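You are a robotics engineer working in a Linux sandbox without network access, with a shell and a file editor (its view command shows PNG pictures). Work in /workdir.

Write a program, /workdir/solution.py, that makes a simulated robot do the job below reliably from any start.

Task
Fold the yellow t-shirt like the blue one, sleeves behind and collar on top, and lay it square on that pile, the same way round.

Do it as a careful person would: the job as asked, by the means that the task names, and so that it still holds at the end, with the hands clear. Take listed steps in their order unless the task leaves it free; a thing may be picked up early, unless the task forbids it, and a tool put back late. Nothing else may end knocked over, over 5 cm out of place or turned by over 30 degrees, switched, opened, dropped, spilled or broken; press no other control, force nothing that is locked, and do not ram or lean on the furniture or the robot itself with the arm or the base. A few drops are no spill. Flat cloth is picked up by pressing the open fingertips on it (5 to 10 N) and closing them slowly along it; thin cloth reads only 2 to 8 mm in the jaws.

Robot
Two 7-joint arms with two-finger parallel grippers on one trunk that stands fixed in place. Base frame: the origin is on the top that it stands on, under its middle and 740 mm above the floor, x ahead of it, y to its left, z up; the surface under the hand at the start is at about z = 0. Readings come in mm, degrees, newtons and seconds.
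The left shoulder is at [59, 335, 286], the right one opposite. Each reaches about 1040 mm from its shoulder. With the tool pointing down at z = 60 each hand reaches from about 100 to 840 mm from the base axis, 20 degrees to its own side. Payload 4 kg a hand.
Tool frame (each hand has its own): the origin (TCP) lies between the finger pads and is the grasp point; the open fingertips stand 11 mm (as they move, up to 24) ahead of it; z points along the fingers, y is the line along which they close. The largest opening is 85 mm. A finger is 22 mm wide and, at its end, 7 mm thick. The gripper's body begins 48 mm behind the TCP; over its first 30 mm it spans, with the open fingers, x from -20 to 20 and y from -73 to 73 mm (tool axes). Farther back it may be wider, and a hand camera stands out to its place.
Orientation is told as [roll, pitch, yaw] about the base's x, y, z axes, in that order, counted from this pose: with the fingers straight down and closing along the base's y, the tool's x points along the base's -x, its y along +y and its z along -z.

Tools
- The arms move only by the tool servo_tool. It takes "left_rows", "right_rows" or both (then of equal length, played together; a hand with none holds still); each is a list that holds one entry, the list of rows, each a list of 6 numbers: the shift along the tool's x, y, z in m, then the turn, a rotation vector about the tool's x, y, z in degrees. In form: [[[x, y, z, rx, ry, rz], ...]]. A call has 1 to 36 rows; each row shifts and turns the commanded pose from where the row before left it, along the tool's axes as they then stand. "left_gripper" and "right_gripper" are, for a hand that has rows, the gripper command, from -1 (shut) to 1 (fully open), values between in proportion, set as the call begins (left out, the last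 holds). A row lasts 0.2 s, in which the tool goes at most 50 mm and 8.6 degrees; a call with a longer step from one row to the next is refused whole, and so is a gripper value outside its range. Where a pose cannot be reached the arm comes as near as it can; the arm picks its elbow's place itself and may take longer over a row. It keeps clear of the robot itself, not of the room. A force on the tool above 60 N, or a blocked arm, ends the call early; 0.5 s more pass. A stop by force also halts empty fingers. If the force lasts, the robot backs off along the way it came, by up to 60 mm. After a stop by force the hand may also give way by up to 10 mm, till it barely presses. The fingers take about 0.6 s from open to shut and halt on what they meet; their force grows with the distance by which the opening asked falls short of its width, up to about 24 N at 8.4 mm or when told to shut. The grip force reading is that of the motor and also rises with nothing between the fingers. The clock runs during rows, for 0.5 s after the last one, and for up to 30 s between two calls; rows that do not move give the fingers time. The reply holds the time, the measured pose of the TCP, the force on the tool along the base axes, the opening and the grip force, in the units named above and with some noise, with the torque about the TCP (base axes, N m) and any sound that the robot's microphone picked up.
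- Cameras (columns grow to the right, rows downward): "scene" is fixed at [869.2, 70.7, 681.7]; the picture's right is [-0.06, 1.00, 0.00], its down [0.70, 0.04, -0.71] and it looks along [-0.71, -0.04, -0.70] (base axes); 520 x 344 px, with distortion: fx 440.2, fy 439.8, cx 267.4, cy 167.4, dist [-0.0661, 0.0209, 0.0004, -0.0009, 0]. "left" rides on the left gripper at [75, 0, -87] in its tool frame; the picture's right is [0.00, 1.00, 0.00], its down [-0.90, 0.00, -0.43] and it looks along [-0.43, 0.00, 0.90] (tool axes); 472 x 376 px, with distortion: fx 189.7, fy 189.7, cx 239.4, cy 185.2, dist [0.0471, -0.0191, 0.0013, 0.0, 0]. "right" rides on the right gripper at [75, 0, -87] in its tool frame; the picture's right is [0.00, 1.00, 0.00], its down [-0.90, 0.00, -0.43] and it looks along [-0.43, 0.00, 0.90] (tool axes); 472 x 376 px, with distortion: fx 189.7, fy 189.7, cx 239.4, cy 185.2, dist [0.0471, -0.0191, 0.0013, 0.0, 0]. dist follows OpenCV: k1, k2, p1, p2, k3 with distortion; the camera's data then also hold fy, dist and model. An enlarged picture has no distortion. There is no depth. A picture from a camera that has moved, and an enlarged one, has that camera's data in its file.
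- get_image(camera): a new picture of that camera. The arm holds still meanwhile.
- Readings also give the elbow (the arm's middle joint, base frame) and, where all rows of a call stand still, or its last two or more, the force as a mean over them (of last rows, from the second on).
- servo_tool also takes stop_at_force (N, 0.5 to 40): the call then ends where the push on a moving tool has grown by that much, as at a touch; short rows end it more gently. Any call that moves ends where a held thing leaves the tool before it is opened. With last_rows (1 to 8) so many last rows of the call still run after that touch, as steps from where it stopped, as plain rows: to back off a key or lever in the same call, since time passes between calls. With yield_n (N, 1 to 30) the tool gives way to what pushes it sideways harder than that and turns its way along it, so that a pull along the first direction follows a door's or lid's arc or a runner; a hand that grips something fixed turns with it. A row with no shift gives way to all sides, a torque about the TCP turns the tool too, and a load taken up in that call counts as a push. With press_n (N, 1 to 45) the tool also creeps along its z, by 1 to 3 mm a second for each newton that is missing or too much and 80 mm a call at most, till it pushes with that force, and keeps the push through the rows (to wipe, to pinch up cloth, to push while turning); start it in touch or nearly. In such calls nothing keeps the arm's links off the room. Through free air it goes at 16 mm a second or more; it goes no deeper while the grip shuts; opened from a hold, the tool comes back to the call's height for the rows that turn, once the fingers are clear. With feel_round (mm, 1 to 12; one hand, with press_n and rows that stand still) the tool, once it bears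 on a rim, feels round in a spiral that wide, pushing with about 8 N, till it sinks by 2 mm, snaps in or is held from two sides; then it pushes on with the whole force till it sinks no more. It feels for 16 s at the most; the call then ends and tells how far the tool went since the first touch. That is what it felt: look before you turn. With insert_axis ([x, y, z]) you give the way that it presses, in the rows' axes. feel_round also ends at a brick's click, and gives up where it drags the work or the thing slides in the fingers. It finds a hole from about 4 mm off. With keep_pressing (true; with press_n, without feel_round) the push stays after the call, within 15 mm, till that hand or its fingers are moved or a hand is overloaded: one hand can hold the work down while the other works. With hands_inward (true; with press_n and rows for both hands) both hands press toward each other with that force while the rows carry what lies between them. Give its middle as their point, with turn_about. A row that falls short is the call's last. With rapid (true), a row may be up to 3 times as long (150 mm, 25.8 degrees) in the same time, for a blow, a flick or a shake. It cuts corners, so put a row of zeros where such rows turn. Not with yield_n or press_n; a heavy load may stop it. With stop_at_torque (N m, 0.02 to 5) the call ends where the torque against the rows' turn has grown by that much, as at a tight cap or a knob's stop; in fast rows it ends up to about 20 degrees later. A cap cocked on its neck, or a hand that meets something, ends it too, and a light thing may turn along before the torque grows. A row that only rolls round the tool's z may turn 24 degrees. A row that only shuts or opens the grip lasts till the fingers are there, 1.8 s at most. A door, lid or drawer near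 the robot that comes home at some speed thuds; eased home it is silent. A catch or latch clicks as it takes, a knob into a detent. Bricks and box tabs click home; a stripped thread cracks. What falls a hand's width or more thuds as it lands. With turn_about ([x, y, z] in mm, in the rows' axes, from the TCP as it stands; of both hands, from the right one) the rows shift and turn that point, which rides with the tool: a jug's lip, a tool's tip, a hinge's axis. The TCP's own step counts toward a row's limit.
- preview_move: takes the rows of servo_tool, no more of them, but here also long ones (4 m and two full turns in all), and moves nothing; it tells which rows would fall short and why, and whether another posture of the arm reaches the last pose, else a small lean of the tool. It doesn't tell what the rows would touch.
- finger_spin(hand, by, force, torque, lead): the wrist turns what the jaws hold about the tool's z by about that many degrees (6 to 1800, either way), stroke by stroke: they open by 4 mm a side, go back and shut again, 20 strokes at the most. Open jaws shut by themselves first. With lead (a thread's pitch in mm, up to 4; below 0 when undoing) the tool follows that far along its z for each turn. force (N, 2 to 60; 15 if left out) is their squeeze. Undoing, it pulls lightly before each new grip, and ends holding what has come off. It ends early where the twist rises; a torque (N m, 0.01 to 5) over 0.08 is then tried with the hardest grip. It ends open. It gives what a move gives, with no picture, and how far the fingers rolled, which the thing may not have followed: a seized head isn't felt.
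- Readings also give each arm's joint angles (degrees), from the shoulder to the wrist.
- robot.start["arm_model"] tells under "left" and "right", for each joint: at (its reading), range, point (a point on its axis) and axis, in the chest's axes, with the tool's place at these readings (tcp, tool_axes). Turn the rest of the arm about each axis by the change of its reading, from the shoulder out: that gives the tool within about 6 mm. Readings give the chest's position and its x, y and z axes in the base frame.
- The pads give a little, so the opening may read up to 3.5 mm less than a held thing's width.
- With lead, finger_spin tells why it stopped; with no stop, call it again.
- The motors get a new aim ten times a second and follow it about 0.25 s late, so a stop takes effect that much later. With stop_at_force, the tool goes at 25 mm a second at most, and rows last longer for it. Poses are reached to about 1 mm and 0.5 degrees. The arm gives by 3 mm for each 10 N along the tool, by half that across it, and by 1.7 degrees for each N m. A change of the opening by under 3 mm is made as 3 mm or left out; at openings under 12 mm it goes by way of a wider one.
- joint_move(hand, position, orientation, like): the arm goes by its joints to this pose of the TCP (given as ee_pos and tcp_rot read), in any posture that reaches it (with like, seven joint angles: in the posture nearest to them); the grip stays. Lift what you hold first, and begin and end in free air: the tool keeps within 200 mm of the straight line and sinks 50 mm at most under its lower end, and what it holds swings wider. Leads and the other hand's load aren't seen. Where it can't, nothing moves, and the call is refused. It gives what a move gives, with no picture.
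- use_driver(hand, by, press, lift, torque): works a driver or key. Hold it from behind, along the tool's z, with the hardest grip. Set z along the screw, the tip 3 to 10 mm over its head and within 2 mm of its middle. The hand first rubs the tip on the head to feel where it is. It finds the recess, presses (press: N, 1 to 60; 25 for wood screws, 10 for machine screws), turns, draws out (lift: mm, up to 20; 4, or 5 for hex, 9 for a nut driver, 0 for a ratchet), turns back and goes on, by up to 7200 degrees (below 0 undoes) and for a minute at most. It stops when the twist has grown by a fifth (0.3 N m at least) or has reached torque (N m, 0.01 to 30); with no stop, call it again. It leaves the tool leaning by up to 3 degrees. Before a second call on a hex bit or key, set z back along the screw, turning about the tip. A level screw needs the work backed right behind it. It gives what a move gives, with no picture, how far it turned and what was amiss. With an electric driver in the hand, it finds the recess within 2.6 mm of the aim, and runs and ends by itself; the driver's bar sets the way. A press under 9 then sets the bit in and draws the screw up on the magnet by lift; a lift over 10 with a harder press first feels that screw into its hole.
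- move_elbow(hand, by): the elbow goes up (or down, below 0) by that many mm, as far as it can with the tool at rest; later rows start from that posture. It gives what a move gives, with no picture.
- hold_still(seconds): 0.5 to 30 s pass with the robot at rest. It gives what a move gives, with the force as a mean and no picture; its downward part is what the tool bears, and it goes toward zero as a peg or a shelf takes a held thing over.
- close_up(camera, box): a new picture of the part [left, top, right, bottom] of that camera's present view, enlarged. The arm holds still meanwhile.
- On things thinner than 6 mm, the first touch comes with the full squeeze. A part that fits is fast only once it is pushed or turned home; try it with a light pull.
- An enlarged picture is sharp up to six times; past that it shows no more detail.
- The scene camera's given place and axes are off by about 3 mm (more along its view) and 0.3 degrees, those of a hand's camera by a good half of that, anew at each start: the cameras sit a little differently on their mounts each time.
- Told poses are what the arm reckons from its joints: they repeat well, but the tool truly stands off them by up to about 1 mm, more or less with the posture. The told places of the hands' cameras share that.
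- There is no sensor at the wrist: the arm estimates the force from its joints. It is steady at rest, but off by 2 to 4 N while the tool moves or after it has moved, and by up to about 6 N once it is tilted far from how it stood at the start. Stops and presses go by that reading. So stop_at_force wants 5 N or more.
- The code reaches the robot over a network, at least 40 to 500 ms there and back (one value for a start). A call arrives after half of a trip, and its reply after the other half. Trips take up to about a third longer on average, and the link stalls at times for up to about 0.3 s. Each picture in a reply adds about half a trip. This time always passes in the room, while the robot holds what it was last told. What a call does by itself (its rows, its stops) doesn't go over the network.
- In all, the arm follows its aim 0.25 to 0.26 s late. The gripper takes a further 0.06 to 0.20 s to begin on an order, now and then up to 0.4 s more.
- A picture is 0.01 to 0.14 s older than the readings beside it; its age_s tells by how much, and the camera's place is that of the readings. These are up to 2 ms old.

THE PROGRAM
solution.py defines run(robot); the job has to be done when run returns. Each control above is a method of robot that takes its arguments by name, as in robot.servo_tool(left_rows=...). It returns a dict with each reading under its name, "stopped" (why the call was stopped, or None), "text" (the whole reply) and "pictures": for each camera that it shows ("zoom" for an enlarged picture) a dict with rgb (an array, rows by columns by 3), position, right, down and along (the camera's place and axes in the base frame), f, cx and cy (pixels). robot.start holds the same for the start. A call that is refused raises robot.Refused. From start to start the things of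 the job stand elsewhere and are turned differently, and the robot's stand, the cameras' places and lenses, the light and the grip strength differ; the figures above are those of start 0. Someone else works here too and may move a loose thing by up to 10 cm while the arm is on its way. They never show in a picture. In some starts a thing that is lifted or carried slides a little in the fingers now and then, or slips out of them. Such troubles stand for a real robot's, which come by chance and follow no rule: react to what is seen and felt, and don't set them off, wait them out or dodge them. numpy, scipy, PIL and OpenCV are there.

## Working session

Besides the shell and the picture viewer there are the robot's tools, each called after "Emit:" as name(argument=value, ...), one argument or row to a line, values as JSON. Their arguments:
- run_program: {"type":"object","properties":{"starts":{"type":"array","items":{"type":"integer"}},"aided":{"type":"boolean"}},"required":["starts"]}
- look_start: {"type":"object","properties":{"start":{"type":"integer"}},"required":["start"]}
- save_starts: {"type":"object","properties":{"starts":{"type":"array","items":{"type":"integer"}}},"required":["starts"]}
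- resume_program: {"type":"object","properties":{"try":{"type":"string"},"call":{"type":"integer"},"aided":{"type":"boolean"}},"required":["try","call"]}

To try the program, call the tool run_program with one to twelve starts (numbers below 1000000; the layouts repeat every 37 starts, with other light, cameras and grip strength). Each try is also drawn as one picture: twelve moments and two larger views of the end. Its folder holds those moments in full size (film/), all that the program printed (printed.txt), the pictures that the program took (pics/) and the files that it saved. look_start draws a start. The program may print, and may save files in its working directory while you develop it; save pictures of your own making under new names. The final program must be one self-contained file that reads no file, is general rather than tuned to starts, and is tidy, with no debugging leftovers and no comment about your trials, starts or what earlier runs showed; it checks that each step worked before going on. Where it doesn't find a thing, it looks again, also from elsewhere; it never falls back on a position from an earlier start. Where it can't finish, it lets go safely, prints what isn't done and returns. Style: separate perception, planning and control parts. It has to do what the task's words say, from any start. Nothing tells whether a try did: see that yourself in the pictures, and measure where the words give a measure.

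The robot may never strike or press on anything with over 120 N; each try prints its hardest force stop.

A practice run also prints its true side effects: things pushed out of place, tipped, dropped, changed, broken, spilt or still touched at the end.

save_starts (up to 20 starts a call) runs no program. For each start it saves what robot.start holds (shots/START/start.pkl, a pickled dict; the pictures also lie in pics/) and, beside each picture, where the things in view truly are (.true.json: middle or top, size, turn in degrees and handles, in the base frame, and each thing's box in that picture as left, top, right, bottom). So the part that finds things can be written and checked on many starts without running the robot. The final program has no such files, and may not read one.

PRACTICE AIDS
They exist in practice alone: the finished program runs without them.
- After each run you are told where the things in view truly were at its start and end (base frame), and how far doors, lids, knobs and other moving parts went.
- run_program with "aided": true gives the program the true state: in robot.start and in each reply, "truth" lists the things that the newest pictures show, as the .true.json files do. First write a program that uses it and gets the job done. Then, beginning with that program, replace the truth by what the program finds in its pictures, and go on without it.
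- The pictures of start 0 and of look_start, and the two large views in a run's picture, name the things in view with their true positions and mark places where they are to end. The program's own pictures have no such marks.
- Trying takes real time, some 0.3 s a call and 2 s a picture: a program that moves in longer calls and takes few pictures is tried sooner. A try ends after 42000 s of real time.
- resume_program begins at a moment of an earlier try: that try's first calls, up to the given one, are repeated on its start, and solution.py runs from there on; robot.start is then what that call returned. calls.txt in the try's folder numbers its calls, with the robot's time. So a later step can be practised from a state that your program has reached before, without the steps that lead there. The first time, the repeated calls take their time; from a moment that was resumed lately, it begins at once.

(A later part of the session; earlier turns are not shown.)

```bash
cd /workdir && cat src/00_head.py src/10_see.py
```

```text
"""Fold the yellow t-shirt and lay it square on the pile of folded shirts.

The shirt is spread out, laid face down, folded at both sides and in half, and
turned over on to the pile. Every step starts from a new look at the shirt.
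Lengths are in mm and angles in degrees, in the robot's base frame.
"""
from dataclasses import dataclass
from itertools import permutations

import cv2
import numpy as np
from scipy.spatial import cKDTree
from scipy.spatial.transform import Rotation

HANDS = ("left", "right")

# Half the outline of the flat shirt: (across from the middle, along from the neck).
HALF_PATTERN = np.array([(52, 0), (140, 45), (238, 102), (205, 178), (158, 178), (158, 438)], float)
PATTERN = np.vstack([HALF_PATTERN, HALF_PATTERN[::-1] * (-1, 1)])
BODY_WIDTH, BODY_LENGTH, SLEEVE_SPAN = 316.0, 438.0, 476.0
FOLDED_WIDTH, FOLDED_LENGTH = 180.0, 220.0
# The side creases run in toward the hem, which then stays hidden behind the chest: their (u, v) at both ends.
CREASE_U, CREASE_V = (95.0, 78.0), (0.0, BODY_LENGTH)
PILE_SIZE, PILE_HEIGHT = np.array([189.0, 229.0]), 42.0
CORNERS = np.array([(-1, -1), (1, -1), (1, 1), (-1, 1)]) / 2
PILE_CORNERS = CORNERS * PILE_SIZE

# Where the robot stands on the table: middle and radius of its three feet.
FEET = (((59, 335), 50), ((59, -335), 50), ((0, 0), 45))


# ================================================================ geometry

def length(v):
    return np.sqrt(np.einsum("...i,...i", v, v))[..., None]


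def dot(a, b):
    return (a * b).sum(-1, keepdims=True)


def cross(a, b):
    return a[..., [1, 2, 0]] * b[..., [2, 0, 1]] - a[..., [2, 0, 1]] * b[..., [1, 2, 0]]


def unit(v):
    return v / np.maximum(length(v), 1e-9)


def distance(a, b):
    return float(np.linalg.norm(np.subtract(a, b)))


def left_of(v):
    return np.stack([-v[..., 1], v[..., 0]], -1)


def direction(angle):
    return np.stack([np.cos(np.radians(angle)), np.sin(np.radians(angle))], -1)


def bearing(v):
    return np.degrees(np.arctan2(v[..., 1], v[..., 0]))


def nearest_turn(angle, reference):
    return angle + 360 * np.round((reference - angle) / 360)


def dense(polygon, spacing):
    """Points all round a polygon."""
    return np.vstack([np.linspace(a, b, int(distance(a, b) / spacing) + 1, endpoint=False)
                      for a, b in zip(polygon, np.roll(polygon, -1, 0))])


def by_cost(entries):
    return sorted(entries, key=lambda entry: entry[0])


def mirrored(points):
    return np.vstack([points, np.array(points) * (-1, 1)]).astype(float)


@dataclass
class Frame:
    """Axes of a shirt on the table: v runs from the neck to the hem, u across."""
    origin: np.ndarray
    angle: float

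    @property
    def v(self):
        return direction(self.angle)

    @property
    def u(self):
        return left_of(self.v)

    def world(self, uv):
        return self.origin + np.asarray(uv, float) @ np.array([self.u, self.v])

    def local(self, xy):
        return (xy - self.origin) @ np.array([self.u, self.v]).T

    def moved(self, u, v, turn=0.0):
        return Frame(self.world((u, v)), self.angle + turn)


# ================================================================ perception

def project(picture, points):
    """Pixel columns and rows of points; far outside the picture where they are not in view."""
    ray = points - np.asarray(picture["position"])
    depth = ray @ np.asarray(picture["along"])
    x, y = (ray @ np.asarray(picture[axis]) / np.maximum(depth, 1) for axis in ("right", "down"))
    r2 = x * x + y * y
    k1, k2, p1, p2, k3 = picture.get("dist", (0,) * 5)
    gain = 1 + k1 * r2 + k2 * r2 ** 2 + k3 * r2 ** 3
    column = (x * gain + 2 * p1 * x * y + p2 * (r2 + 2 * x * x)) * picture["f"] + picture["cx"]
    row = (y * gain + p1 * (r2 + 2 * y * y) + 2 * p2 * x * y) * picture.get("fy", picture["f"]) + picture["cy"]
    unseen = (depth <= 1) | (r2 > 2.8)
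    return np.where(unseen, -999, column), np.where(unseen, -999, row)


def at_height(xy, height):
    return np.concatenate([xy, np.full(xy.shape[:-1] + (1,), float(height))], -1)


def spread(mask, cells):
    """The mask grown, or shrunk for a negative number, by so many cells."""
    disc = cv2.getStructuringElement(cv2.MORPH_ELLIPSE, (2 * abs(int(cells)) + 1,) * 2)
    return (cv2.dilate if cells > 0 else cv2.erode)(mask.astype(np.uint8), disc) > 0


class Grid:
    """A square of the table top, cut into cells."""

    def __init__(self, centre, radius, cell):
        self.corner, self.cell = np.asarray(centre, float) - radius, cell
        steps = np.arange(int(2 * radius / cell)) * cell
        self.points = self.corner + np.stack(np.meshgrid(steps, steps), -1)

    def sample(self, picture, height):
        """The picture as seen from above on a level plane, and which cells it covers."""
        column, row = project(picture, at_height(self.points, height))
        rows, columns = picture["rgb"].shape[:2]
        seen = (column >= 1) & (column < columns - 2) & (row >= 1) & (row < picture.get("free_rows", rows) - 2)
        rgb = cv2.remap(picture["rgb"].astype(np.float32), column.astype(np.float32), row.astype(np.float32),
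                        cv2.INTER_LINEAR, borderMode=cv2.BORDER_REPLICATE)
        return rgb, seen

    def fill(self, polygon):
        mask = np.zeros(self.points.shape[:2], np.uint8)
        cells = np.round((polygon - self.corner) / self.cell * 16).astype(np.int32)
        return cv2.fillPoly(mask, [cells], 1, shift=4) > 0

    def outlines(self, mask):
        """Outlines of the patches in a mask, the largest first."""
        found = cv2.findContours(mask.astype(np.uint8), cv2.RETR_EXTERNAL, cv2.CHAIN_APPROX_NONE)[0]
        return [c[:, 0] * self.cell + self.corner for c in sorted(found, key=cv2.contourArea, reverse=True)]

    def read(self, values, xy):
        cells = np.clip(np.round((xy - self.corner) / self.cell).astype(int), 0, len(values) - 1)
        return values[cells[..., 1], cells[..., 0]]


def area(outline):
    return cv2.contourArea(outline.astype(np.float32))


def middle(outline):
    m = cv2.moments(outline.astype(np.float32))
    return np.array([m["m10"], m["m01"]]) / m["m00"] if m["m00"] else outline.mean(0)


class Colours:
    """Cloth colours in a top view, judged against the table's colour in the same view."""

    def __init__(self, rgb, region):
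        red, green, blue = np.moveaxis(np.log(cv2.GaussianBlur(rgb, (0, 0), 0.9) + 4), -1, 0)
        warmth = red - blue
        hue = (green - blue) / np.maximum(warmth, 0.3)
        lit = region & (warmth > 0.3) & (hue > 0.4) & (red > np.log(30))
        if lit.sum() < 50:
            lit = np.ones_like(region)
        wood = lit & (hue <= np.percentile(hue[lit], 25) + 0.12)
        for _ in range(2):
            wood = lit & (hue <= np.median(hue[wood]) + 0.1)
        hue = hue - np.median(hue[wood])
        self.warmth = warmth - np.median(warmth[wood])
        self.brightness = green - np.median(green[wood])
        shade = np.maximum(-0.5 - self.brightness, 0)
        self.yellow = region & (hue > 0.115 + 0.04 * shade) & (self.warmth > -0.2) & (self.brightness > -1.5)
        self.blue = region & (self.warmth < -0.75) & (self.brightness > -1.6)
        self.red = region & (red - green > np.median((red - green)[wood]) + 0.33) & (self.brightness > -1.5)


def sharp_edges(grid, details, usable, floor, standing):
    """Some (point, outward normal) of lines along which both pictures get darker toward the floor."""
    slopes = [-np.stack(np.gradient(detail)[::-1], -1)[usable] for detail in details]
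    points, lines = grid.points[usable], []
    for normal in direction(np.arange(-150, 151, 1.0)):
        steps = np.minimum(*(slope @ normal - abs(slope @ left_of(normal)) for slope in slopes))
        on_edge = steps > 0.008
        for beyond in (28, 48):
            on_edge[on_edge] = grid.read(floor, points[on_edge] + normal * beyond) | (steps[on_edge] > 0.024)
        edge = np.zeros_like(usable)
        edge[usable] = on_edge
        votes = np.histogram(points[on_edge] @ normal, 250, (0, 1000), weights=steps[on_edge])[0]
        votes = np.convolve(votes, (1, 2, 1), "same")
        for peak in np.flatnonzero((votes > 1.2) & (votes >= np.roll(votes, 1)) & (votes > np.roll(votes, -1))):
            centre = normal * (peak * 4 + 2)
            if ((standing - centre) @ normal).max() < 10:
                along = centre + left_of(normal) * np.arange(-1000, 1000, 8.0)[:, None]
                along = along[grid.read(usable, along)]
                lines.append((votes[peak], centre, normal, along, grid.read(edge, along)))
    edges = []
    for share in (0.6, 0.5, 0.4, 0.3):
        for _, centre, normal, along, on_edge in sorted(lines, key=lambda line: -line[0]):
            inside = within(edges, along, 16)
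            if (on_edge & inside).sum() >= 7 / share and on_edge[inside].mean() > share:
                edges.append((centre, normal))
    return edges


def faint_edge(points, floor, standing):
    """A (point, outward normal) of the line that cuts off the most floor and the least table, if that is much."""
    best, edge = 1200, None
    for normal in direction(np.arange(-150, 151, 2.0)):
        gains = np.histogram(points @ normal, 250, (0, 1000), weights=np.where(floor, 1.0, -1.0))[0]
        gains = np.cumsum(gains[::-1])[::-1] * (np.arange(250) * 4 > (standing @ normal).max())
        if gains.max() > best:
            best, edge = gains.max(), (normal * (gains.argmax() * 4 + 10), normal)
    return edge


def within(edges, points, margin=0):
    inside = np.ones(points.shape[:-1], bool)
    for centre, normal in edges:
        inside &= (points - centre) @ normal < -margin
    return inside


def find_table(pictures, pile_corners):
    """The convex outline of the table ahead of the robot, or None.

    Seen from above on the table's plane, two pictures from different places
    agree on the table and on its edges, but not on the floor beyond them.
    """
    grid = Grid((350, 0), 850, 4.0)
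    details, darks = [], []
    usable = grid.points[..., 0] > 40
    for picture in pictures:
        rgb, seen = grid.sample(picture, 0)
        level = np.log(rgb[..., 0] + rgb[..., 1] + 16)
        details.append(cv2.GaussianBlur(level, (0, 0), 1.2) - cv2.GaussianBlur(level, (0, 0), 5))
        colours = Colours(rgb, seen & (length(grid.points - (300, 0))[..., 0] < 300))
        cloth = colours.yellow | spread(grid.fill(pile_corners), 3)
        darks.append(colours.brightness < -1)
        usable &= spread(seen, -3) & ~spread(spread(cloth, -8), 12)
    floor = (cv2.GaussianBlur(abs(details[0] - details[1]), (0, 0), 2) > 0.035) | darks[0] & darks[1]
    standing = np.vstack([pile_corners, [foot for foot, _ in FEET]])
    edges = sharp_edges(grid, details, usable, floor, standing)
    for _ in range(2):
        inside = usable & within(edges, grid.points, 45) & (abs(grid.points[..., 1]) < 600) & (grid.points[..., 0] > 250)
        edges += filter(None, [faint_edge(grid.points[inside], floor[inside], standing)])
    polygon = np.array([(-40, -600), (1000, -600), (1000, 600), (-40, 600)], np.float32)
    for centre, normal in edges:
        sheet = centre + np.array([(0, -3000), (0, 3000), (-3000, 3000), (-3000, -3000)]) @ [normal, left_of(normal)]
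        polygon = cv2.intersectConvexConvex(polygon, sheet.astype(np.float32))[1][:, 0]
    return polygon.astype(float) if edges else None


def find_patches(pictures, colour, table=None):
    """Rough places of yellow or blue cloth, the likeliest first."""
    grid = Grid((200, 0), 900, 4.0)
    region = length(grid.points - (100, 0))[..., 0] < 850
    if table is not None:
        region &= spread(grid.fill(table), 10)
    for foot, radius in FEET:
        region &= length(grid.points - foot)[..., 0] > radius
    patches = []
    for picture in pictures:
        rgb, seen = grid.sample(picture, 35)
        colours = Colours(rgb, seen & region)
        mask = getattr(colours, colour) & (colours.brightness > (-0.3 if colour == "yellow" else -1.2))
        if colour == "blue":
            mask &= np.log((rgb[..., 2] + 4) / (rgb[..., 0] + 4)) > -0.1
        for patch in grid.outlines(spread(spread(spread(mask, 2), -9), 7))[:3]:
            if area(patch) > 6000:
                patches.append((middle(patch), min(area(patch), 40000)))
    support = [sum(size for other, size in patches if distance(place, other) < 90) + own / 10 for place, own in patches]
    places = []
    for i in np.argsort(support)[::-1]:
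        if all(distance(patches[i][0], place) > 120 for place in places):
            places.append(patches[i][0])
    return places


@dataclass
class Shirt:
    """The yellow shirt as one picture shows it."""
    outline: np.ndarray
    whole: bool  # none of it is out of view
    print_area: float  # of the red part of its chest print
    print_place: np.ndarray
    blue: np.ndarray  # points round it where the blue shirt shows
    wrinkles: np.ndarray  # points on it that lie in thin shadows


def see_shirt(picture, centre, radius, height=3.0, table=None):
    grid = Grid(centre, radius + 90, 1.5)
    rgb, seen = grid.sample(picture, height)
    colours = Colours(rgb, seen if table is None else seen & spread(grid.fill(table), 8))
    outlines = grid.outlines(spread(spread(spread(colours.yellow, -1), 3), -2))
    if not outlines or area(outlines[0]) < 5000:
        return None
    outline = outlines[0]
    inner = spread(grid.fill(cv2.convexHull(outline.astype(np.float32))[:, 0]), -3) & spread(grid.fill(outline), 14)
    printed = spread(spread(inner & colours.red, -1), 1)
    shade = cv2.morphologyEx(colours.brightness, cv2.MORPH_BLACKHAT, np.ones((11, 11), np.uint8))
    plain = spread(grid.fill(outline), -12) & ~spread(spread(printed | (colours.warmth < -0.4), -1), 6)
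    seen[[0, -1]] = seen[:, [0, -1]] = False
    return Shirt(outline, grid.read(spread(seen, -3), outline).all(), printed.sum() * grid.cell ** 2,
                 grid.points[printed].mean(0) if printed.any() else middle(outline),
                 grid.points[spread(colours.blue & (colours.brightness > -1) & ~inner, -5) & spread(inner, 45)],
                 grid.points[plain & (shade > 0.2)])


def fit_rectangle(outline, guess=None):
    """A frame at the middle of the rectangle that most of the outline keeps to, and its size (across, along).

    The frame is turned like the guess, or else has v along the longer side.
    """
    centre, size, angle = cv2.minAreaRect(outline.astype(np.float32))
    angle += 90 * (round((guess.angle - angle) / 90) if guess else size[0] < size[1])
    fits = []
    for frame in (Frame(np.array(centre), angle + turn) for turn in np.arange(-10, 10.1, 0.5)):
        u, v = frame.local(outline).T
        flanks = [u[(abs(v) < 0.36 * np.ptp(v)) & (u * sign > 0)] for sign in (-1, 1)]
        ends = [v[(abs(u) < 0.35 * np.ptp(u)) & (v * sign > 0)] for sign in (-1, 1)]
        if min(map(len, flanks + ends)) > 10:
            misfit = sum(np.minimum((edge - np.median(edge)) ** 2, 49).mean() for edge in flanks + ends)
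            edges = np.array([[np.median(flank) for flank in flanks], [np.percentile(ends[0], 15), np.percentile(ends[1], 85)]])
            fits.append((misfit, frame.moved(*edges.mean(1)), np.ptp(edges, axis=1)))
    return min(fits, key=lambda fit: fit[0])[1:] if fits else (Frame(np.array(centre), angle), np.ones(2))


def see_pile(picture, centre, radius):
    """The frame of the pile's top shirt, its origin in the middle and v pointing away from the collar, or None."""
    grid = Grid(centre, radius + 60, 1.5)
    rgb, seen = grid.sample(picture, PILE_HEIGHT - 3)
    colours = Colours(rgb, seen)
    outlines = grid.outlines(spread(spread(colours.blue, -2), 2))
    if not outlines or not 0.72 < area(outlines[0]) / (FOLDED_WIDTH * FOLDED_LENGTH) < 1.2:
        return None
    frame, size = fit_rectangle(outlines[0])
    if abs(size - (FOLDED_WIDTH, FOLDED_LENGTH)).max() > 20:
        return None
    # The shoulders cut the corners of the collar end.
    u, v = frame.local(outlines[0]).T
    squareness = [sum((u * side + v * end).max() for side in (-1, 1)) for end in (-1, 1)]
    return frame.moved(0, 0, 0 if squareness[1] > squareness[0] else 180)


def depth_inside(outline, point):
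    return cv2.pointPolygonTest(outline.astype(np.float32), tuple(point), True)


def inset_point(outline, tip, depth):
    """The point so far inside the cloth from a tip of its outline."""
    grid = Grid(tip, 40, 2.0)
    near = grid.fill(outline) & (length(grid.points - tip)[..., 0] < 40)
    return tip + depth * unit(grid.points[near].mean(0) - tip) if near.any() else tip


def find_tips(outline):
    """Corners that stick out of the cloth, each with the angle by which the outline turns there."""
    hull = cv2.approxPolyDP(cv2.convexHull(outline.astype(np.float32)), 9, True)[:, 0].astype(float)
    edges = unit(np.roll(hull, -1, 0) - hull)
    turns = np.degrees(np.arccos(np.clip(dot(edges, np.roll(edges, 1, 0))[:, 0], -1, 1)))
    return hull, turns


def find_hem(outline):
    """The hem's two corners and the direction from it into the shirt, or None."""
    found = []
    for angle in range(0, 360, 10):
        frame = Frame(middle(outline), angle)
        for _ in range(2):
            u, v = frame.local(outline).T
            end = v > v.max() - 70
            corners = np.array([outline[np.argmax(np.where(end, v + side * u, -np.inf))] for side in (-1, 1)])
            frame = Frame(corners.mean(0), bearing(corners[1] - corners[0]) - 90)
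        width = distance(*corners)
        u, v = frame.local(outline).T
        edge = v[(abs(u) < width / 2 - 25) & (v > -70)]
        flanks = [u[(u * side > 0) & (abs(v + 65) < 35)] * side for side in (-1, 1)]
        if abs(width - BODY_WIDTH + 12) > 32 or len(edge) < 100 or min(map(len, flanks)) < 20:
            continue
        flaws = sorted(abs(flank - width / 2).max() / 32 for flank in flanks)
        flaw = max(abs(edge).max() / 22, flaws[0], min(flaws[1], 2 * flaws[0] + abs(edge).max() / 20))
        if flaw < 1:
            found.append((flaw + min(flaws[1], 2) + abs(width - BODY_WIDTH + 6) / 30, corners, -frame.v))
    return min(found, key=lambda hem: hem[0])[1:] if found else None


def crease(v):
    """How far from the middle a side is folded."""
    return np.interp(v, CREASE_V, CREASE_U)


def folded_pattern(sides):
    """The shirt's outline once these sides are folded over."""
    u, v = dense(PATTERN, 10).T
    return np.stack([np.where(np.isin(np.sign(u), sides), np.clip(u, -crease(v), crease(v)), u), v], -1)


def match(outline, pattern, frame):
    """The frame, from a first guess, that lays the pattern on the outline, and the offset at each pattern point."""
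    points = dense(pattern, 5)
    tree = cKDTree(outline)
    frame = Frame(frame.origin + middle(outline) - middle(frame.world(pattern)), frame.angle)
    for _ in range(25):
        placed = frame.world(points)
        gaps, nearest = tree.query(placed)
        weights = 1 / (1 + (gaps / 8) ** 2)
        centre = weights @ placed / weights.sum()
        pull, arms = outline[nearest] - placed, placed - centre
        turn = np.degrees(weights @ dot(left_of(arms), pull)[:, 0] / (weights @ dot(arms, arms)[:, 0]))
        swung = Frame(centre, 0).local(frame.origin)
        frame = Frame(Frame(centre, turn).world(swung) + weights @ pull / weights.sum(), frame.angle + turn)
    uv = frame.local(outline)
    gaps = np.concatenate([tree.query(frame.world(points))[0], cKDTree(points).query(uv)[0]])
    return frame, np.vstack([points, uv]), gaps


def fit_pattern(outline, sides, guess):
    """The shirt's frame with these sides folded, and its worst flaw as a share of what may pass.

    The tip of a sleeve that is not yet folded may be turned under: the fold takes it along.
    """
    frame, uv, gaps = match(outline, folded_pattern(sides), guess)
    on_sleeve = (abs(uv[:, 0]) > BODY_WIDTH / 2 - 12) & (uv[:, 1] < 215) & ~np.isin(np.sign(uv[:, 0]), sides)
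    allowed = np.where(on_sleeve, 76 if sides else 64, 28 if sides else 24)
    return frame, max(np.percentile(gaps[~on_sleeve], 80) / (12 if sides else 10), (gaps / allowed).max())


def like_a_hem(outline, one, other):
    """Whether the outline runs straight from one tip to the other, about as far as the hem is wide."""
    gaps = cKDTree(outline).query(np.linspace(one, other, 20))[0]
    return 225 < distance(one, other) < BODY_WIDTH + 20 and gaps.max() < 14


def tip_pairs(outline, held=()):
    """Pairs of points to lift the shirt by, the best first: like a hem's corners, or else far apart.

    What hung lowest from the places just held is a corner of the shirt. Taken with the further of those places,
    it leads in a few turns to the two sleeves, from which the hem hangs free.
    """
    tips, turns = find_tips(outline)
    points = [inset_point(outline, tip, 17) for tip in tips]
    sag = apart = np.zeros(len(tips))
    if len(held):
        apart = cKDTree(held).query(tips)[0]
        sag = apart if len(held) == 1 else abs((tips - held[0]) @ left_of(unit(held[1] - held[0])))
    opened = area(outline) > BODY_LENGTH * BODY_WIDTH / 2
    pairs = []
    for i, j in permutations(range(len(tips)), 2):
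        worth = distance(tips[i], tips[j]) + 0.1 * (turns[i] + turns[j])
        if opened and min(turns[i], turns[j]) > 50 and like_a_hem(outline, tips[i], tips[j]) and not 0 < apart[i] < 60:
            worth += 2000
        elif len(held):
            worth += 3 * sag[i] + turns[i] - 3 * apart[j]
        if distance(points[i], points[j]) > 140 and (sag[i], i) > (sag[j], j):
            pairs.append((-worth, np.array([points[i], points[j]])))
    return [pair for _, pair in by_cost(pairs)]


def sleeve_tips(outline, inward, face_up):
    """Where to pinch the sleeves of a shirt that runs inward from its hem; once it hangs, its own left one first."""
    across = left_of(-inward if face_up else inward)
    return np.array([inset_point(outline, outline[np.argmax(outline @ (across * side + inward / 5))], 17) for side in (1, -1)])


def side_points(outline, frame, side):
    """Where to pinch the sleeve and the hem corner of one side, as (distance from the middle, v)."""
    uv = frame.local(outline) * (side, 1)
    sleeve = uv[np.argmax(np.where(uv[:, 1] < 230, uv @ (1, -0.36), -np.inf))]
    return sleeve + (-15, 8), uv[np.argmax(uv @ (1, 1))] + (-8, -11)


def hem_of_strip(outline, frame):
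    """Once both sides are folded: the hem's middle (u), half the distance of two hands on it, and its v.

    Last comes how far the outer layer of cloth ends short of the inner one, which shows as a step in the outline.
    """
    u, v = frame.local(outline).T
    end = u[v > v.max() - 50]
    centre, width = (end.max() + end.min()) / 2, np.ptp(end)
    hem = np.median(v[(v > v.max() - 25) & (abs(u - centre) < width / 2 - 10)])
    step = hem - max(v[(u - centre) * side > width / 2 - 6].max() for side in (-1, 1))
    return centre, width / 2 - 10, hem, min(step, 30) if step > 12 else 0


def see_folded(outline, guess):
    """The folded shirt's frame, turned like the guess, its size, and its flaws as a share of what may pass."""
    frame, size = fit_rectangle(outline, guess)
    sticking_out = (abs(frame.local(outline)) - size / 2).max()
    off_size = abs(size + 5 - PILE_SIZE).max()
    return frame, size, max(off_size / 24, sticking_out / 15, (1 - area(outline) / size.prod()) / 0.12)


def lies_as_before(picture, point, outline, height, table, pile):
    """Whether, round the point, the cloth still keeps to the outline and the pile to its place."""
    grid = Grid(point, 220, 2.5)
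    near, before = length(grid.points - point)[..., 0] < 55, grid.fill(outline)
    rgb, seen = grid.sample(picture, height)
    seen &= grid.fill(table) | spread(before, 30) & (height > PILE_HEIGHT)
    colours = Colours(rgb, seen & ~spread(rgb[..., 0] > 245, 2))
    cloth = colours.yellow | colours.red | (colours.brightness > 0.4)
    changed = colours.yellow & ~spread(before, 6) | spread(before, -6) & ~spread(cloth, 3)
    changed |= colours.blue & ~spread(before, 6) & ~spread(grid.fill(pile.world(PILE_CORNERS)), 16)
    return (changed & seen & near).sum() * grid.cell ** 2 < 500
```

```bash
cd /workdir && cat src/20_arm.py src/30_moves.py
```

```text
# ================================================================ planning: what the arms can do
# A pose is (x, y, z of the fingertips, heading of the hand's camera, lean toward x, lean toward y).

SHOULDER = {"left": np.array([59.0, 335.0, 286.0]), "right": np.array([59.0, -335.0, 286.0])}
UPPER_ARM, FOREARM, HAND, FINGER = 421.0, 314.0, 310.0, 24.0
JOINT_LOW = np.array([-175, -126, -175, 2, -175, -117, -175.0])
JOINT_HIGH = np.array([175, 126, 175, 145, 175, 117, 175.0])
JOINT_MARGIN = np.array([30, 20, 30, 7, 30, 14, 25.0])
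JOINT_SIGN = {"left": np.array([-1, 1, 1, 1, 1, 1, 1.0]), "right": np.array([1, 1, -1, 1, -1, 1, -1.0])}
ELBOW_SWIVELS = np.array([-65, -32, 0, 32, 65.0])
SIDE_LEANS = (-18, 0, 18)
PARK = {"left": np.array([380, 520, 300, 0, 0, 0.0]), "right": np.array([380, -520, 300, 0, 0, 0.0])}
# An arm is a chain of balls from the shoulder to the fingers; the slack covers the model's error.
BALL_RADIUS = np.array([52, 50, 50, 50, 46, 46, 46, 46, 46, 46, 42, 34, 22, 22, 16.0])
BALL_SLACK = np.array([8, 15, 22, 30, 25, 20, 12, 6, 5, 4, 3, 3, 3, 3, 3.0])
TRUNK_FOOT = 85.0  # radius round the trunk that the arms keep the fingers out of, close to the table
FEASIBLE = 9.0  # highest cost of a plan that is carried out
UP = np.array([0, 0, 1.0])


def tool_axes(pose):
    lean = np.radians(pose[..., 4:6])
    angle, toward, heading = length(lean), unit(lean), direction(pose[..., 3])
    share = dot(heading, toward)
    z = np.concatenate([toward * np.sin(angle), -np.cos(angle)], -1)
    x = np.concatenate([heading + toward * share * (np.cos(angle) - 1), share * np.sin(angle)], -1)
    return x, cross(z, x), z


def azimuth(hand, pose):
    return bearing(pose[..., :2] - SHOULDER[hand][:2])


def elbow_and_wrist(hand, pose, swivel=0.0):
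    wrist = pose[..., :3] - tool_axes(pose)[2] * (HAND + FINGER)
    out = unit(wrist - SHOULDER[hand])
    span = np.clip(length(wrist - SHOULDER[hand]), 120, UPPER_ARM + FOREARM - 1)
    up = unit(UP - out * out[..., 2:])
    up = up * np.cos(np.radians(swivel)) + cross(out, up) * np.sin(np.radians(swivel))
    ahead = (UPPER_ARM ** 2 - FOREARM ** 2 + span ** 2) / (2 * span)
    return SHOULDER[hand] + out * ahead + up * np.sqrt(np.maximum(UPPER_ARM ** 2 - ahead ** 2, 0)), wrist


def strain(hand, pose):
    """How far a pose lies outside the arm's easy range of stretch and wrist bend."""
    elbow, wrist = elbow_and_wrist(hand, pose)
    span = length(wrist - SHOULDER[hand])[..., 0]
    bend = np.degrees(np.arccos(np.clip(dot(unit(wrist - elbow), tool_axes(pose)[2])[..., 0], -1, 1)))
    return (np.maximum(span - 712, 0) + np.maximum(280 - span, 0) + 3 * np.maximum(bend - 102, 0)
            + 5 * np.maximum(length(pose[..., 4:6])[..., 0] - 62, 0))


def lean_into_reach(hand, poses, level):
    """The poses with the least lean added that brings them in reach, and a cost for each.

    Poses marked level only lean about the line of closing, so that both fingers meet the table,
    and the fingertips' lower corner then takes the place of their middle.
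    """
    outward, heading = unit(poses[:, :2] - SHOULDER[hand][:2]), direction(poses[:, 3])
    toward = np.where(level[:, None], heading * np.where(dot(heading, outward) < 0, -1, 1), outward)
    leans = np.arange(-40, 61, 2.0)
    options = np.repeat(poses[:, None], len(leans), 1)
    options[..., 4:6] += toward[:, None] * leans[:, None]
    strains = strain(hand, options)
    rows, best = np.arange(len(poses)), np.argmin(strains + 0.1 * abs(leans), -1)
    poses = options[rows, best]
    lean = length(poses[:, 4:])
    poses[level, :3] += np.hstack([unit(poses[:, 4:]) * np.minimum(lean / 2, 7), 10 * np.sin(np.radians(lean))])[level]
    return poses, 0.3 * strains[rows, best] + np.where(level, lean[:, 0] / 20, leans[best] / 32) ** 2


def dodge(poses):
    """The poses, with those well above the table moved out of the way of the arms' columns."""
    poses = poses.copy()
    for shoulder in SHOULDER.values():
        offset = poses[..., :2] - shoulder[:2]
        poses[..., :2] += unit(offset) * np.maximum(np.clip(poses[..., 2:3] * 1.6, 0, 132) - length(offset), 0)
    return poses


def joints_for(hand, pose, swivel=0.0):
    def turn(a, b, axis):
        return np.degrees(np.arctan2(dot(cross(a, b), axis), dot(a, b)))

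    elbow, wrist = elbow_and_wrist(hand, pose, swivel)
    _, y, z = tool_axes(pose)
    upper, fore = unit(elbow - SHOULDER[hand]), unit(wrist - elbow)
    axis4, axis2, axis6 = unit(cross(upper, fore)), unit(cross(UP, upper)), unit(cross(fore, z))
    axis2 = axis2 * np.where(dot(axis2, axis4) < 0, -1, 1)
    axis6 = axis6 * np.where(dot(axis6, axis4) < -0.3, -1, 1)
    return np.concatenate([turn(np.array([0, 1.0, 0]), axis2, UP), turn(UP, upper, axis2), turn(axis2, axis4, upper),
                           turn(upper, fore, axis4), turn(axis4, axis6, fore), turn(fore, z, axis6),
                           turn(axis6, -y, z)], -1)


def forward(hand, joints):
    """Fingertip point, tool axes, and a point and the axis of each joint."""
    cos, sin = np.cos(np.radians(joints))[..., None], np.sin(np.radians(joints))[..., None]
    x, y, z = (np.zeros(joints.shape[:-1] + (3,)) + axis for axis in np.eye(3))
    point, points, axes = x * 0 + SHOULDER[hand], [], []
    for i in range(7):
        point = point + z * {3: UPPER_ARM, 5: FOREARM}.get(i, 0)
        points.append(point)
        axes.append(y if i % 2 else z)
        c, s = cos[..., i, :], sin[..., i, :]
        if i % 2:
            z, x = z * c + x * s, x * c - z * s
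        else:
            x, y = x * c + y * s, y * c - x * s
    return point + z * (HAND + FINGER), (-x, -y, z), np.stack(points, -2), np.stack(axes, -2)


def follow(hand, joints, poses):
    """The joint angles along the poses when the arm follows them with the least joint motion."""
    course = []
    for pose in np.moveaxis(poses, -2, 0):
        goal = tool_axes(pose)
        for _ in range(2):
            tip, tool, points, axes = forward(hand, joints)
            error = np.concatenate([(pose[..., :3] - tip) / 1000, sum(map(cross, tool, goal)) / 2], -1)
            effect = np.concatenate([cross(axes, (tip[..., None, :] - points) / 1000), axes], -1)
            damped = np.swapaxes(effect, -1, -2) @ effect + 1e-4 * np.eye(6)
            joints = joints + np.degrees(effect @ np.linalg.solve(damped, error[..., None]))[..., 0]
        course.append(joints)
    return np.stack(course, -2)


def balls(hand, joints):
    tip, (x, y, z), points, _ = forward(hand, joints)
    shoulder, elbow, wrist = SHOULDER[hand], points[..., 3, :], points[..., 5, :]
    quarters = (0.25, 0.5, 0.75, 1)
    return np.stack([shoulder + (elbow - shoulder) * q for q in quarters] + [elbow + (wrist - elbow) * q for q in quarters]
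                    + [wrist + z * 80, wrist + z * 150, wrist + z * 215, tip - z * 125 + x * 75,
                       tip - z * 75 + y * 40, tip - z * 75 - y * 40, tip - z * 20], -2)


def crowding(gap, wanted):
    return 4 * np.maximum(1 - gap / wanted, 0) ** 2 + 0.3 * np.maximum(-gap, 0)


def room_cost(arm):
    """How close an arm comes to the trunk, the arms' feet and the table."""
    trunk = np.where(arm[..., 2] < 65, TRUNK_FOOT, 25)
    cost = crowding(length(arm[..., :2])[..., 0] - BALL_RADIUS - trunk, BALL_SLACK + 15).max(-1)
    for shoulder in SHOULDER.values():
        offset = arm[..., 8:, :] - shoulder
        offset[..., 2] = np.maximum(offset[..., 2] - 20, 0)
        cost = cost + crowding(length(offset)[..., 0] - BALL_RADIUS[8:] - 66, 20).max(-1)
    return cost + crowding(arm[..., :14, 2] - BALL_RADIUS[:14] * 0.8, np.repeat([120, 8], 7)).max(-1)


def pair_cost(arm, other):
    """How close two arms come to each other."""
    gap = length(arm[..., :, None, :] - other[..., None, :, :])[..., 0] - BALL_RADIUS[:, None] - BALL_RADIUS
    return crowding(gap, BALL_SLACK[:, None] + BALL_SLACK + 8).max((-1, -2))


def joint_cost(joints):
    return crowding(np.minimum(joints - JOINT_LOW, JOINT_HIGH - joints), JOINT_MARGIN).max(-1)


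@dataclass
class Plan:
    """Poses for each hand that takes part, and the joint angles to begin with."""
    cost: float
    poses: dict
    joints: dict

    @property
    def rating(self):
        """The cost as it counts in a sum over several moves."""
        return self.cost ** 2 / 4 if self.cost <= FEASIBLE else 60 + self.cost

    def part(self, first, last=None):
        return {hand: poses[first:last] for hand, poses in self.poses.items()}


def postures(hand, track, level, steps, start=None):
    """The ways for one arm to follow a track: poses, first joint angles, balls and costs at each step.

    With start, the present pose and joint angles, the arm goes on from there.
    """
    swivels = np.zeros(1) if start else ELBOW_SWIVELS
    poses, costs = [], []
    for side_lean in SIDE_LEANS:
        leaning = dodge(track)
        leaning[:, 4:] += direction(track[:, 3]) * side_lean
        leaning, cost = lean_into_reach(hand, leaning, level)
        for flip in (180 * round((start[0][3] - track[0, 3]) / 180),) if start else (0, 180):
            turned = leaning + (0, 0, 0, flip, 0, 0)
            if start:
                turned[0] = start[0]
            else:
                twist = turned[:, 3] - np.unwrap(azimuth(hand, turned), period=360)
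                turned[:, 3] -= 360 * np.round((twist.max() + twist.min()) / 720)
            poses += [turned] * len(swivels)
            costs += list((cost.max() + cost.mean()) / 2 + (swivels / 90) ** 2 + (side_lean / 40) ** 2)
    poses = np.array(poses)
    before = np.minimum(steps.astype(int), len(track) - 2)
    share = (steps - before)[:, None]
    first = np.tile(start[1], (len(poses), 1)) if start else joints_for(
        hand, poses[:, 0], np.resize(swivels, len(poses))[:, None])
    course = follow(hand, first, dodge(poses[:, before] * (1 - share) + poses[:, before + 1] * share))
    arm = balls(hand, course)
    jumps = abs(np.diff(course, axis=1, prepend=course[:, :1])).max(-1)
    cost = (room_cost(arm) + joint_cost(course) + 0.5 * crowding(abs(course[..., 5]), 15)
            + 0.1 * np.maximum(jumps - 25, 0) + np.array(costs)[:, None])
    return poses, course[:, 0], arm, np.nan_to_num(cost, nan=1e6)


def plan_tracks(tracks, level, starts=None):
    """The best hands and postures for one or two tracks of poses.

    With starts, a dict by hand in the order of the tracks, the arms go on from where they are.
    """
    strides = np.diff(tracks, axis=1)
    counts = np.maximum(length(strides[..., :3]) / 80, length(strides[..., 3:]) / 18).max(0)[:, 0].astype(int) + 1
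    steps = np.concatenate([[0]] + [i + np.arange(1, n + 1) / n for i, n in enumerate(counts)])
    orders = [tuple(starts)] if starts else [HANDS, HANDS[::-1]] if len(tracks) == 2 else [("left",), ("right",)]

    def crossing(hands):
        return sum(length(track[:, :2] - SHOULDER[hand][:2]).mean() for hand, track in zip(hands, tracks))

    best = Plan(np.inf, {}, {})
    for hands in sorted(orders, key=crossing):
        if len(hands) == 2 and crossing(hands) > min(map(crossing, orders)) + 0.8 * distance(*tracks[:, 0, :2]):
            continue
        ways = [postures(hand, track, level, steps, starts and starts[hand]) for hand, track in zip(hands, tracks)]
        alone = ways[0][3] if len(hands) == 1 else ways[0][3][:, None] + ways[1][3]
        ranking = np.argsort(alone.max(-1), axis=None)[:360]
        for batch in np.array_split(ranking, len(ranking) // 20 + 1):
            picks = np.unravel_index(batch, alone.shape[:-1])
            cost = alone[picks]
            if cost[0].max() > best.cost:
                break
            if len(hands) == 2:
                cost = cost + pair_cost(ways[0][2][picks[0]], ways[1][2][picks[1]])
            i = np.nanargmin(cost.max(-1))
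            if cost[i].max() < best.cost:
                best = Plan(float(cost[i].max()), {h: way[0][pick[i]] for h, way, pick in zip(hands, ways, picks)},
                            {h: way[1][pick[i]] for h, way, pick in zip(hands, ways, picks)})
    return best


def viewpoints(target, away):
    """Hands and poses, the best first, that see the target point from above and from so far away."""
    found = []
    for hand in HANDS:
        outward = unit(target[:2] - SHOULDER[hand][:2])
        twist, lean, side = (a.ravel() for a in np.meshgrid((-90, -45, 0, 45, 90), np.arange(-30, 46, 3), (-12, 0, 12)))
        poses = np.zeros((len(lean), 6))
        poses[:, 3] = bearing(outward) + twist
        poses[:, 4:] = outward * lean[:, None] + left_of(outward) * side[:, None]
        x, _, z = tool_axes(poses)
        sight = unit(z - 0.1 * x)
        poses[:, :3] = target - sight * away - x * 75 + z * (87 + FINGER)
        joints = joints_for(hand, poses)
        arm = balls(hand, joints)
        other = HANDS[hand == "left"]
        cost = (np.degrees(np.arccos(-sight[:, 2])) / 6 + abs(twist) / 90 + 0.3 * strain(hand, poses) + room_cost(arm)
                + joint_cost(joints) + pair_cost(arm, balls(other, joints_for(other, PARK[other]))))
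        found.append((np.nanmin(cost) + distance(target[:2], SHOULDER[hand][:2]) / 150, hand, poses[np.nanargmin(cost)]))
    return [(hand, pose) for _, hand, pose in sorted(found, key=lambda entry: entry[0])]


# ================================================================ planning: moves with the cloth

HOVER = 170.0  # height above a pinch from which the hands come down
HEM_HALF = BODY_WIDTH / 2 - 9  # half the distance of the hands on the hem
SLEEVE_HALF = SLEEVE_SPAN / 2 - 10  # the same on the sleeves, and the most on any two tips
OVERRUN = 22.0  # by so much a lay to full length drags the shirt past its mark
SHORT_RUN = 280.0  # length of a lay that only puts the shirt down between two grasps
THINNEST = 0.9  # opening that tells of cloth between the shut fingers
PINCH, STRETCH, RELEASE = 2, -10, -6  # places in a move's plan: the pinch, the taut cloth, the beginning of letting go


@dataclass
class Move:
    """Pinch the cloth at the first poses of the tracks, carry it along them and let go at the last."""
    tracks: np.ndarray  # hand, step, pose
    stride: float = 45.0  # longest step in one row
    opening: float = 34.0  # of the fingers before the pinch
    thickness: float = THINNEST  # that the pinched cloth has at least
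    sweep: np.ndarray = None  # stroke of the opening fingers that wipes the cloth off them
    opens_out: bool = False  # it is worth finishing even with one hand
    stretches: bool = False  # the hands pull the cloth taut before they put it down
    stiffness: tuple = ()  # at the last steps: how far the cloth stands off for each degree that a hand leans

    def plan(self, starts=None):
        """Adds two poses that come down, unless the hands already hold the cloth, and six that let go and leave."""
        tracks = []
        for track in self.tracks:
            end = track[-1]
            if self.sweep is None:
                leave = [end - np.r_[tool_axes(end)[2] * back, 0, 0, 0] for back in (1, 3, 6, 25, 55)]
            else:
                leave = [end + np.r_[self.sweep * share, rise, 0, 0, 0]
                         for share, rise in ((0, -1), (0.05, -2), (0.4, -3), (1, -3), (1.1, 25))]
            above = np.r_[leave[-1][:2], end[2] + HOVER, end[3], end[4:] / 2]
            approach = [] if starts else [track[0] + (0, 0, rise, 0, 0, 0) for rise in (HOVER, 30)]
            tracks.append([*approach, *track, *leave, above])
        level = np.zeros(len(tracks[0]), bool)
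        level[1:PINCH + 1] = not starts
        level[RELEASE - 1:-1] = self.sweep is not None
        plan = plan_tracks(np.array(tracks), level, starts)
        for poses in plan.poses.values() if self.stiffness else ():
            laying = poses[RELEASE - len(self.stiffness):RELEASE]
            closing = left_of(direction(laying[:, 3]))
            shifts = closing * dot(closing, laying[:, 4:]) * np.array(self.stiffness)[:, None]
            laying[:, :2] -= shifts
            poses[RELEASE:, :2] -= shifts[-1]
        return plan


def grip(centre, angle, half, height, lean=0.0):
    """Two hands side by side, or one for half = 0, closing along the angle and leaning back against it."""
    along, across = direction(angle), left_of(direction(angle))
    splay = 0.25 * max(110 - half, 0)
    return [[*(centre + across * side * half), height, angle + 90, *(-along * lean - across * side * splay)]
            for side in ((1, -1) if half else (0,))]


def tracks_of(grips):
    return np.swapaxes(np.array(grips, float), 0, 1)


def turns_to(angle, start, period=360):
    """The ways to count an angle that the hands can turn to from the start."""
    options = angle + period * (np.round((start - angle) / period) + np.arange(-1, 2))
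    return options[abs(options - start) <= 0.58 * period + 15]


def swing_over(start, start_angle, end, end_angle, half, height, lean=0.0):
    """Grips that carry hanging cloth from one place to another, turning it where the arms have most room."""
    turn = end_angle - start_angle
    pull = min(abs(turn) / 120 + 0.2, 0.8)
    via = (start + end) / 2 * (1 - pull) + np.array([390.0, 0]) * pull
    return [grip((1 - t) ** 2 * start + 2 * t * (1 - t) * (2 * via - (start + end) / 2) + t * t * end,
                 start_angle + turn * t, half, height, lean * t) for t in (0.25, 0.5, 0.75, 1)]


def swing_round(start, start_angle, end, end_angle, height, lean=0.0):
    """Grips of a single hand that carries hanging cloth in an arc round the column of the nearer arm."""
    column = min((shoulder[:2] for shoulder in SHOULDER.values()), key=lambda at: length([start, end] - at).sum())
    radii, bearings = length([start, end] - column)[:, 0], bearing([start, end] - column)
    bulge = 4 * max(300 - radii.mean(), 0)
    return [grip(column + direction(bearings @ (1 - t, t)) * (radii @ (1 - t, t) + bulge * t * (1 - t)),
                 start_angle + (end_angle - start_angle) * t, 0, height, lean * t) for t in np.arange(1, 7) / 6]


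def drape(frame, angle, half, hang, run):
    """Grips that lay cloth hanging so far down over a run from the frame's origin along its v."""
    steps = ((-7, hang + 17), (18, 0.1 * hang + 0.9 * run - 28), (0.59 * run, 0.49 * run), (run, 8))
    return [grip(frame.world((0, v)), angle, half, height) for v, height in steps]


def pull_out(point, height, inward, frame):
    """Lift the shirt by one point and put it down in the frame."""
    angle = bearing(inward)
    lifted = point + inward * 60
    grips = [grip(point, angle, 0, height), grip(point, angle, 0, height + 110), grip(lifted, angle, 0, 350),
             *swing_round(lifted, angle, frame.origin, angle, BODY_LENGTH + 17)[:-1],
             *drape(frame, angle, 0, BODY_LENGTH, BODY_LENGTH + 15)]
    return Move(tracks_of(grips), stride=55, opens_out=True)


def short_lay(frame, angle, half):
    """Put down the shirt that hangs stretched between the hands."""
    return drape(frame, angle, half, SHORT_RUN + 15, SHORT_RUN)


def spread_out(tips, frame, end_angle):
    """Lift the shirt by two tips, stretch it on the way to the first pose of a short lay, and put it down."""
    centre, angle, half = tips.mean(0), bearing(tips[0] - tips[1]) - 90, distance(*tips) / 2
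    slack = min(half, SLEEVE_HALF - 40)
    grips = [grip(centre, angle, half, 0), grip(centre, angle, slack, 110), grip(centre, angle, max(slack, 125), 300),
             *swing_over(centre, angle, frame.world((0, -7)), end_angle, max(slack, 140), 380),
             *short_lay(frame, end_angle, SLEEVE_HALF)]
    return Move(tracks_of(grips), stride=55, opens_out=True, stretches=True)


def hem_lay(corners, inward, frame, end_angle, roll):
    """Lift the shirt by its hem corners and lay it out in the frame.

    Hanging sleeves droop toward the face that was underneath as they left the table, and are caught under the shirt
    if it is laid on that face. So the hem is first carried low for the length of roll, till the chest is uppermost:
    inward if the shirt lies face down, outward (below 0) if it lies face up.
    """
    centre, angle = corners.mean(0), bearing(inward)
    half, frame = distance(*corners) / 2 - 6, frame.moved(0, -OVERRUN)
    lift = (((60, 230), (roll, 230), (roll + 10, 400)) if roll > 0 else
            ((roll / 3, 200), (roll, 270), (roll, 400)) if roll else ((110, 330),))
    grips = [grip(centre + inward * 4, angle, half, 0), grip(centre + inward * 38, angle, min(half, HEM_HALF), 100),
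             *(grip(centre + inward * ahead, angle, HEM_HALF, height) for ahead, height in lift),
             *swing_over(centre + inward * lift[-1][0], angle, frame.world((0, -7)), end_angle, HEM_HALF, BODY_LENGTH + 27)[:-1],
             *drape(frame, end_angle, HEM_HALF, BODY_LENGTH, BODY_LENGTH)]
    return Move(tracks_of(grips), stride=55, sweep=frame.v * 30, opens_out=True)


def side_fold(frame, side, sleeve=(222, 110), corner=(148, 427)):
    """Fold one side over on to the back, by its sleeve and its hem corner, given as (distance from the middle, v)."""
    outward = frame.u * side
    tracks = []
    for u, v in (sleeve, corner):
        radius = u - crease(v) - 10.5
        turns = np.radians([0, 25, 50, 75, 100, 125, 145, 165, 180])
        tracks.append([[*frame.world((side * (u - radius * (1 - np.cos(turn))), v)),
                        0.85 * radius * np.sin(turn) + 16 * turn / np.pi, bearing(outward) + 90,
                        *(outward * 30 * (turn / np.pi) ** 1.5)] for turn in turns])
    return Move(np.array(tracks))


def half_fold(frame, middle_u=0.0, half=CREASE_U[1] - 10, hem=BODY_LENGTH + 5, step=0.0):
    """Fold the hem up to the collar; where its layers end a step apart, the fingers take so much more."""
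    start, end = hem - 6 - step / 2, 2 * (FOLDED_LENGTH + 13) - hem + 22 + step
    radius = (start - end) / 2
    return Move(tracks_of([
        grip(frame.world((middle_u * (1 - turn / np.pi), start - radius * (1 - np.cos(turn)))), frame.angle + 180, half,
             0.7 * radius * np.sin(turn) + 24 * turn / np.pi, 30 * (turn / np.pi) ** 1.5)
        for turn in np.radians(np.arange(0, 181, 20))]), stride=48, opening=34 + step)


def carry(frame, fold, bite, thickness, pile, half, hang_lean, end_lean):
    """Lift the folded shirt so far in from its fold, and lay it face up on the pile, collar first.

    The fingers have to take all layers; else the side folds open while the shirt hangs.
    """
    angle, held = frame.angle + 180, fold - bite
    end_angle, collar_end = nearest_turn(pile.angle, angle), pile.moved(0, 4 - fold / 2)
    grips = [grip(frame.world((0, held - back)), angle, half, height)
             for back, height in ((0, 1), (13, 60), (78, 180), (138, 270))]
    way = frame.world((0, held - 138)), angle, collar_end.world((0, -11)), end_angle
    grips += swing_over(*way, half, PILE_HEIGHT + 250, hang_lean) if half else swing_round(*way, PILE_HEIGHT + 250)
    steps = ((-11, 190 - bite, 0), (22, 177 - bite, 0.1), (102, 127 - bite, 0.4), (held - 45, 60, 0.8), (held - 16, 16, 1))
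    grips += [grip(collar_end.world((0, v)), end_angle, half, PILE_HEIGHT + height, hang_lean + (end_lean - hang_lean) * share)
              for v, height, share in steps]
    return Move(tracks_of(grips), stride=40, opening=2 * bite + 10, thickness=thickness,
                stiffness=(0.57, 0.57, 0.55, 0.45, 0.28, 0.15))
```

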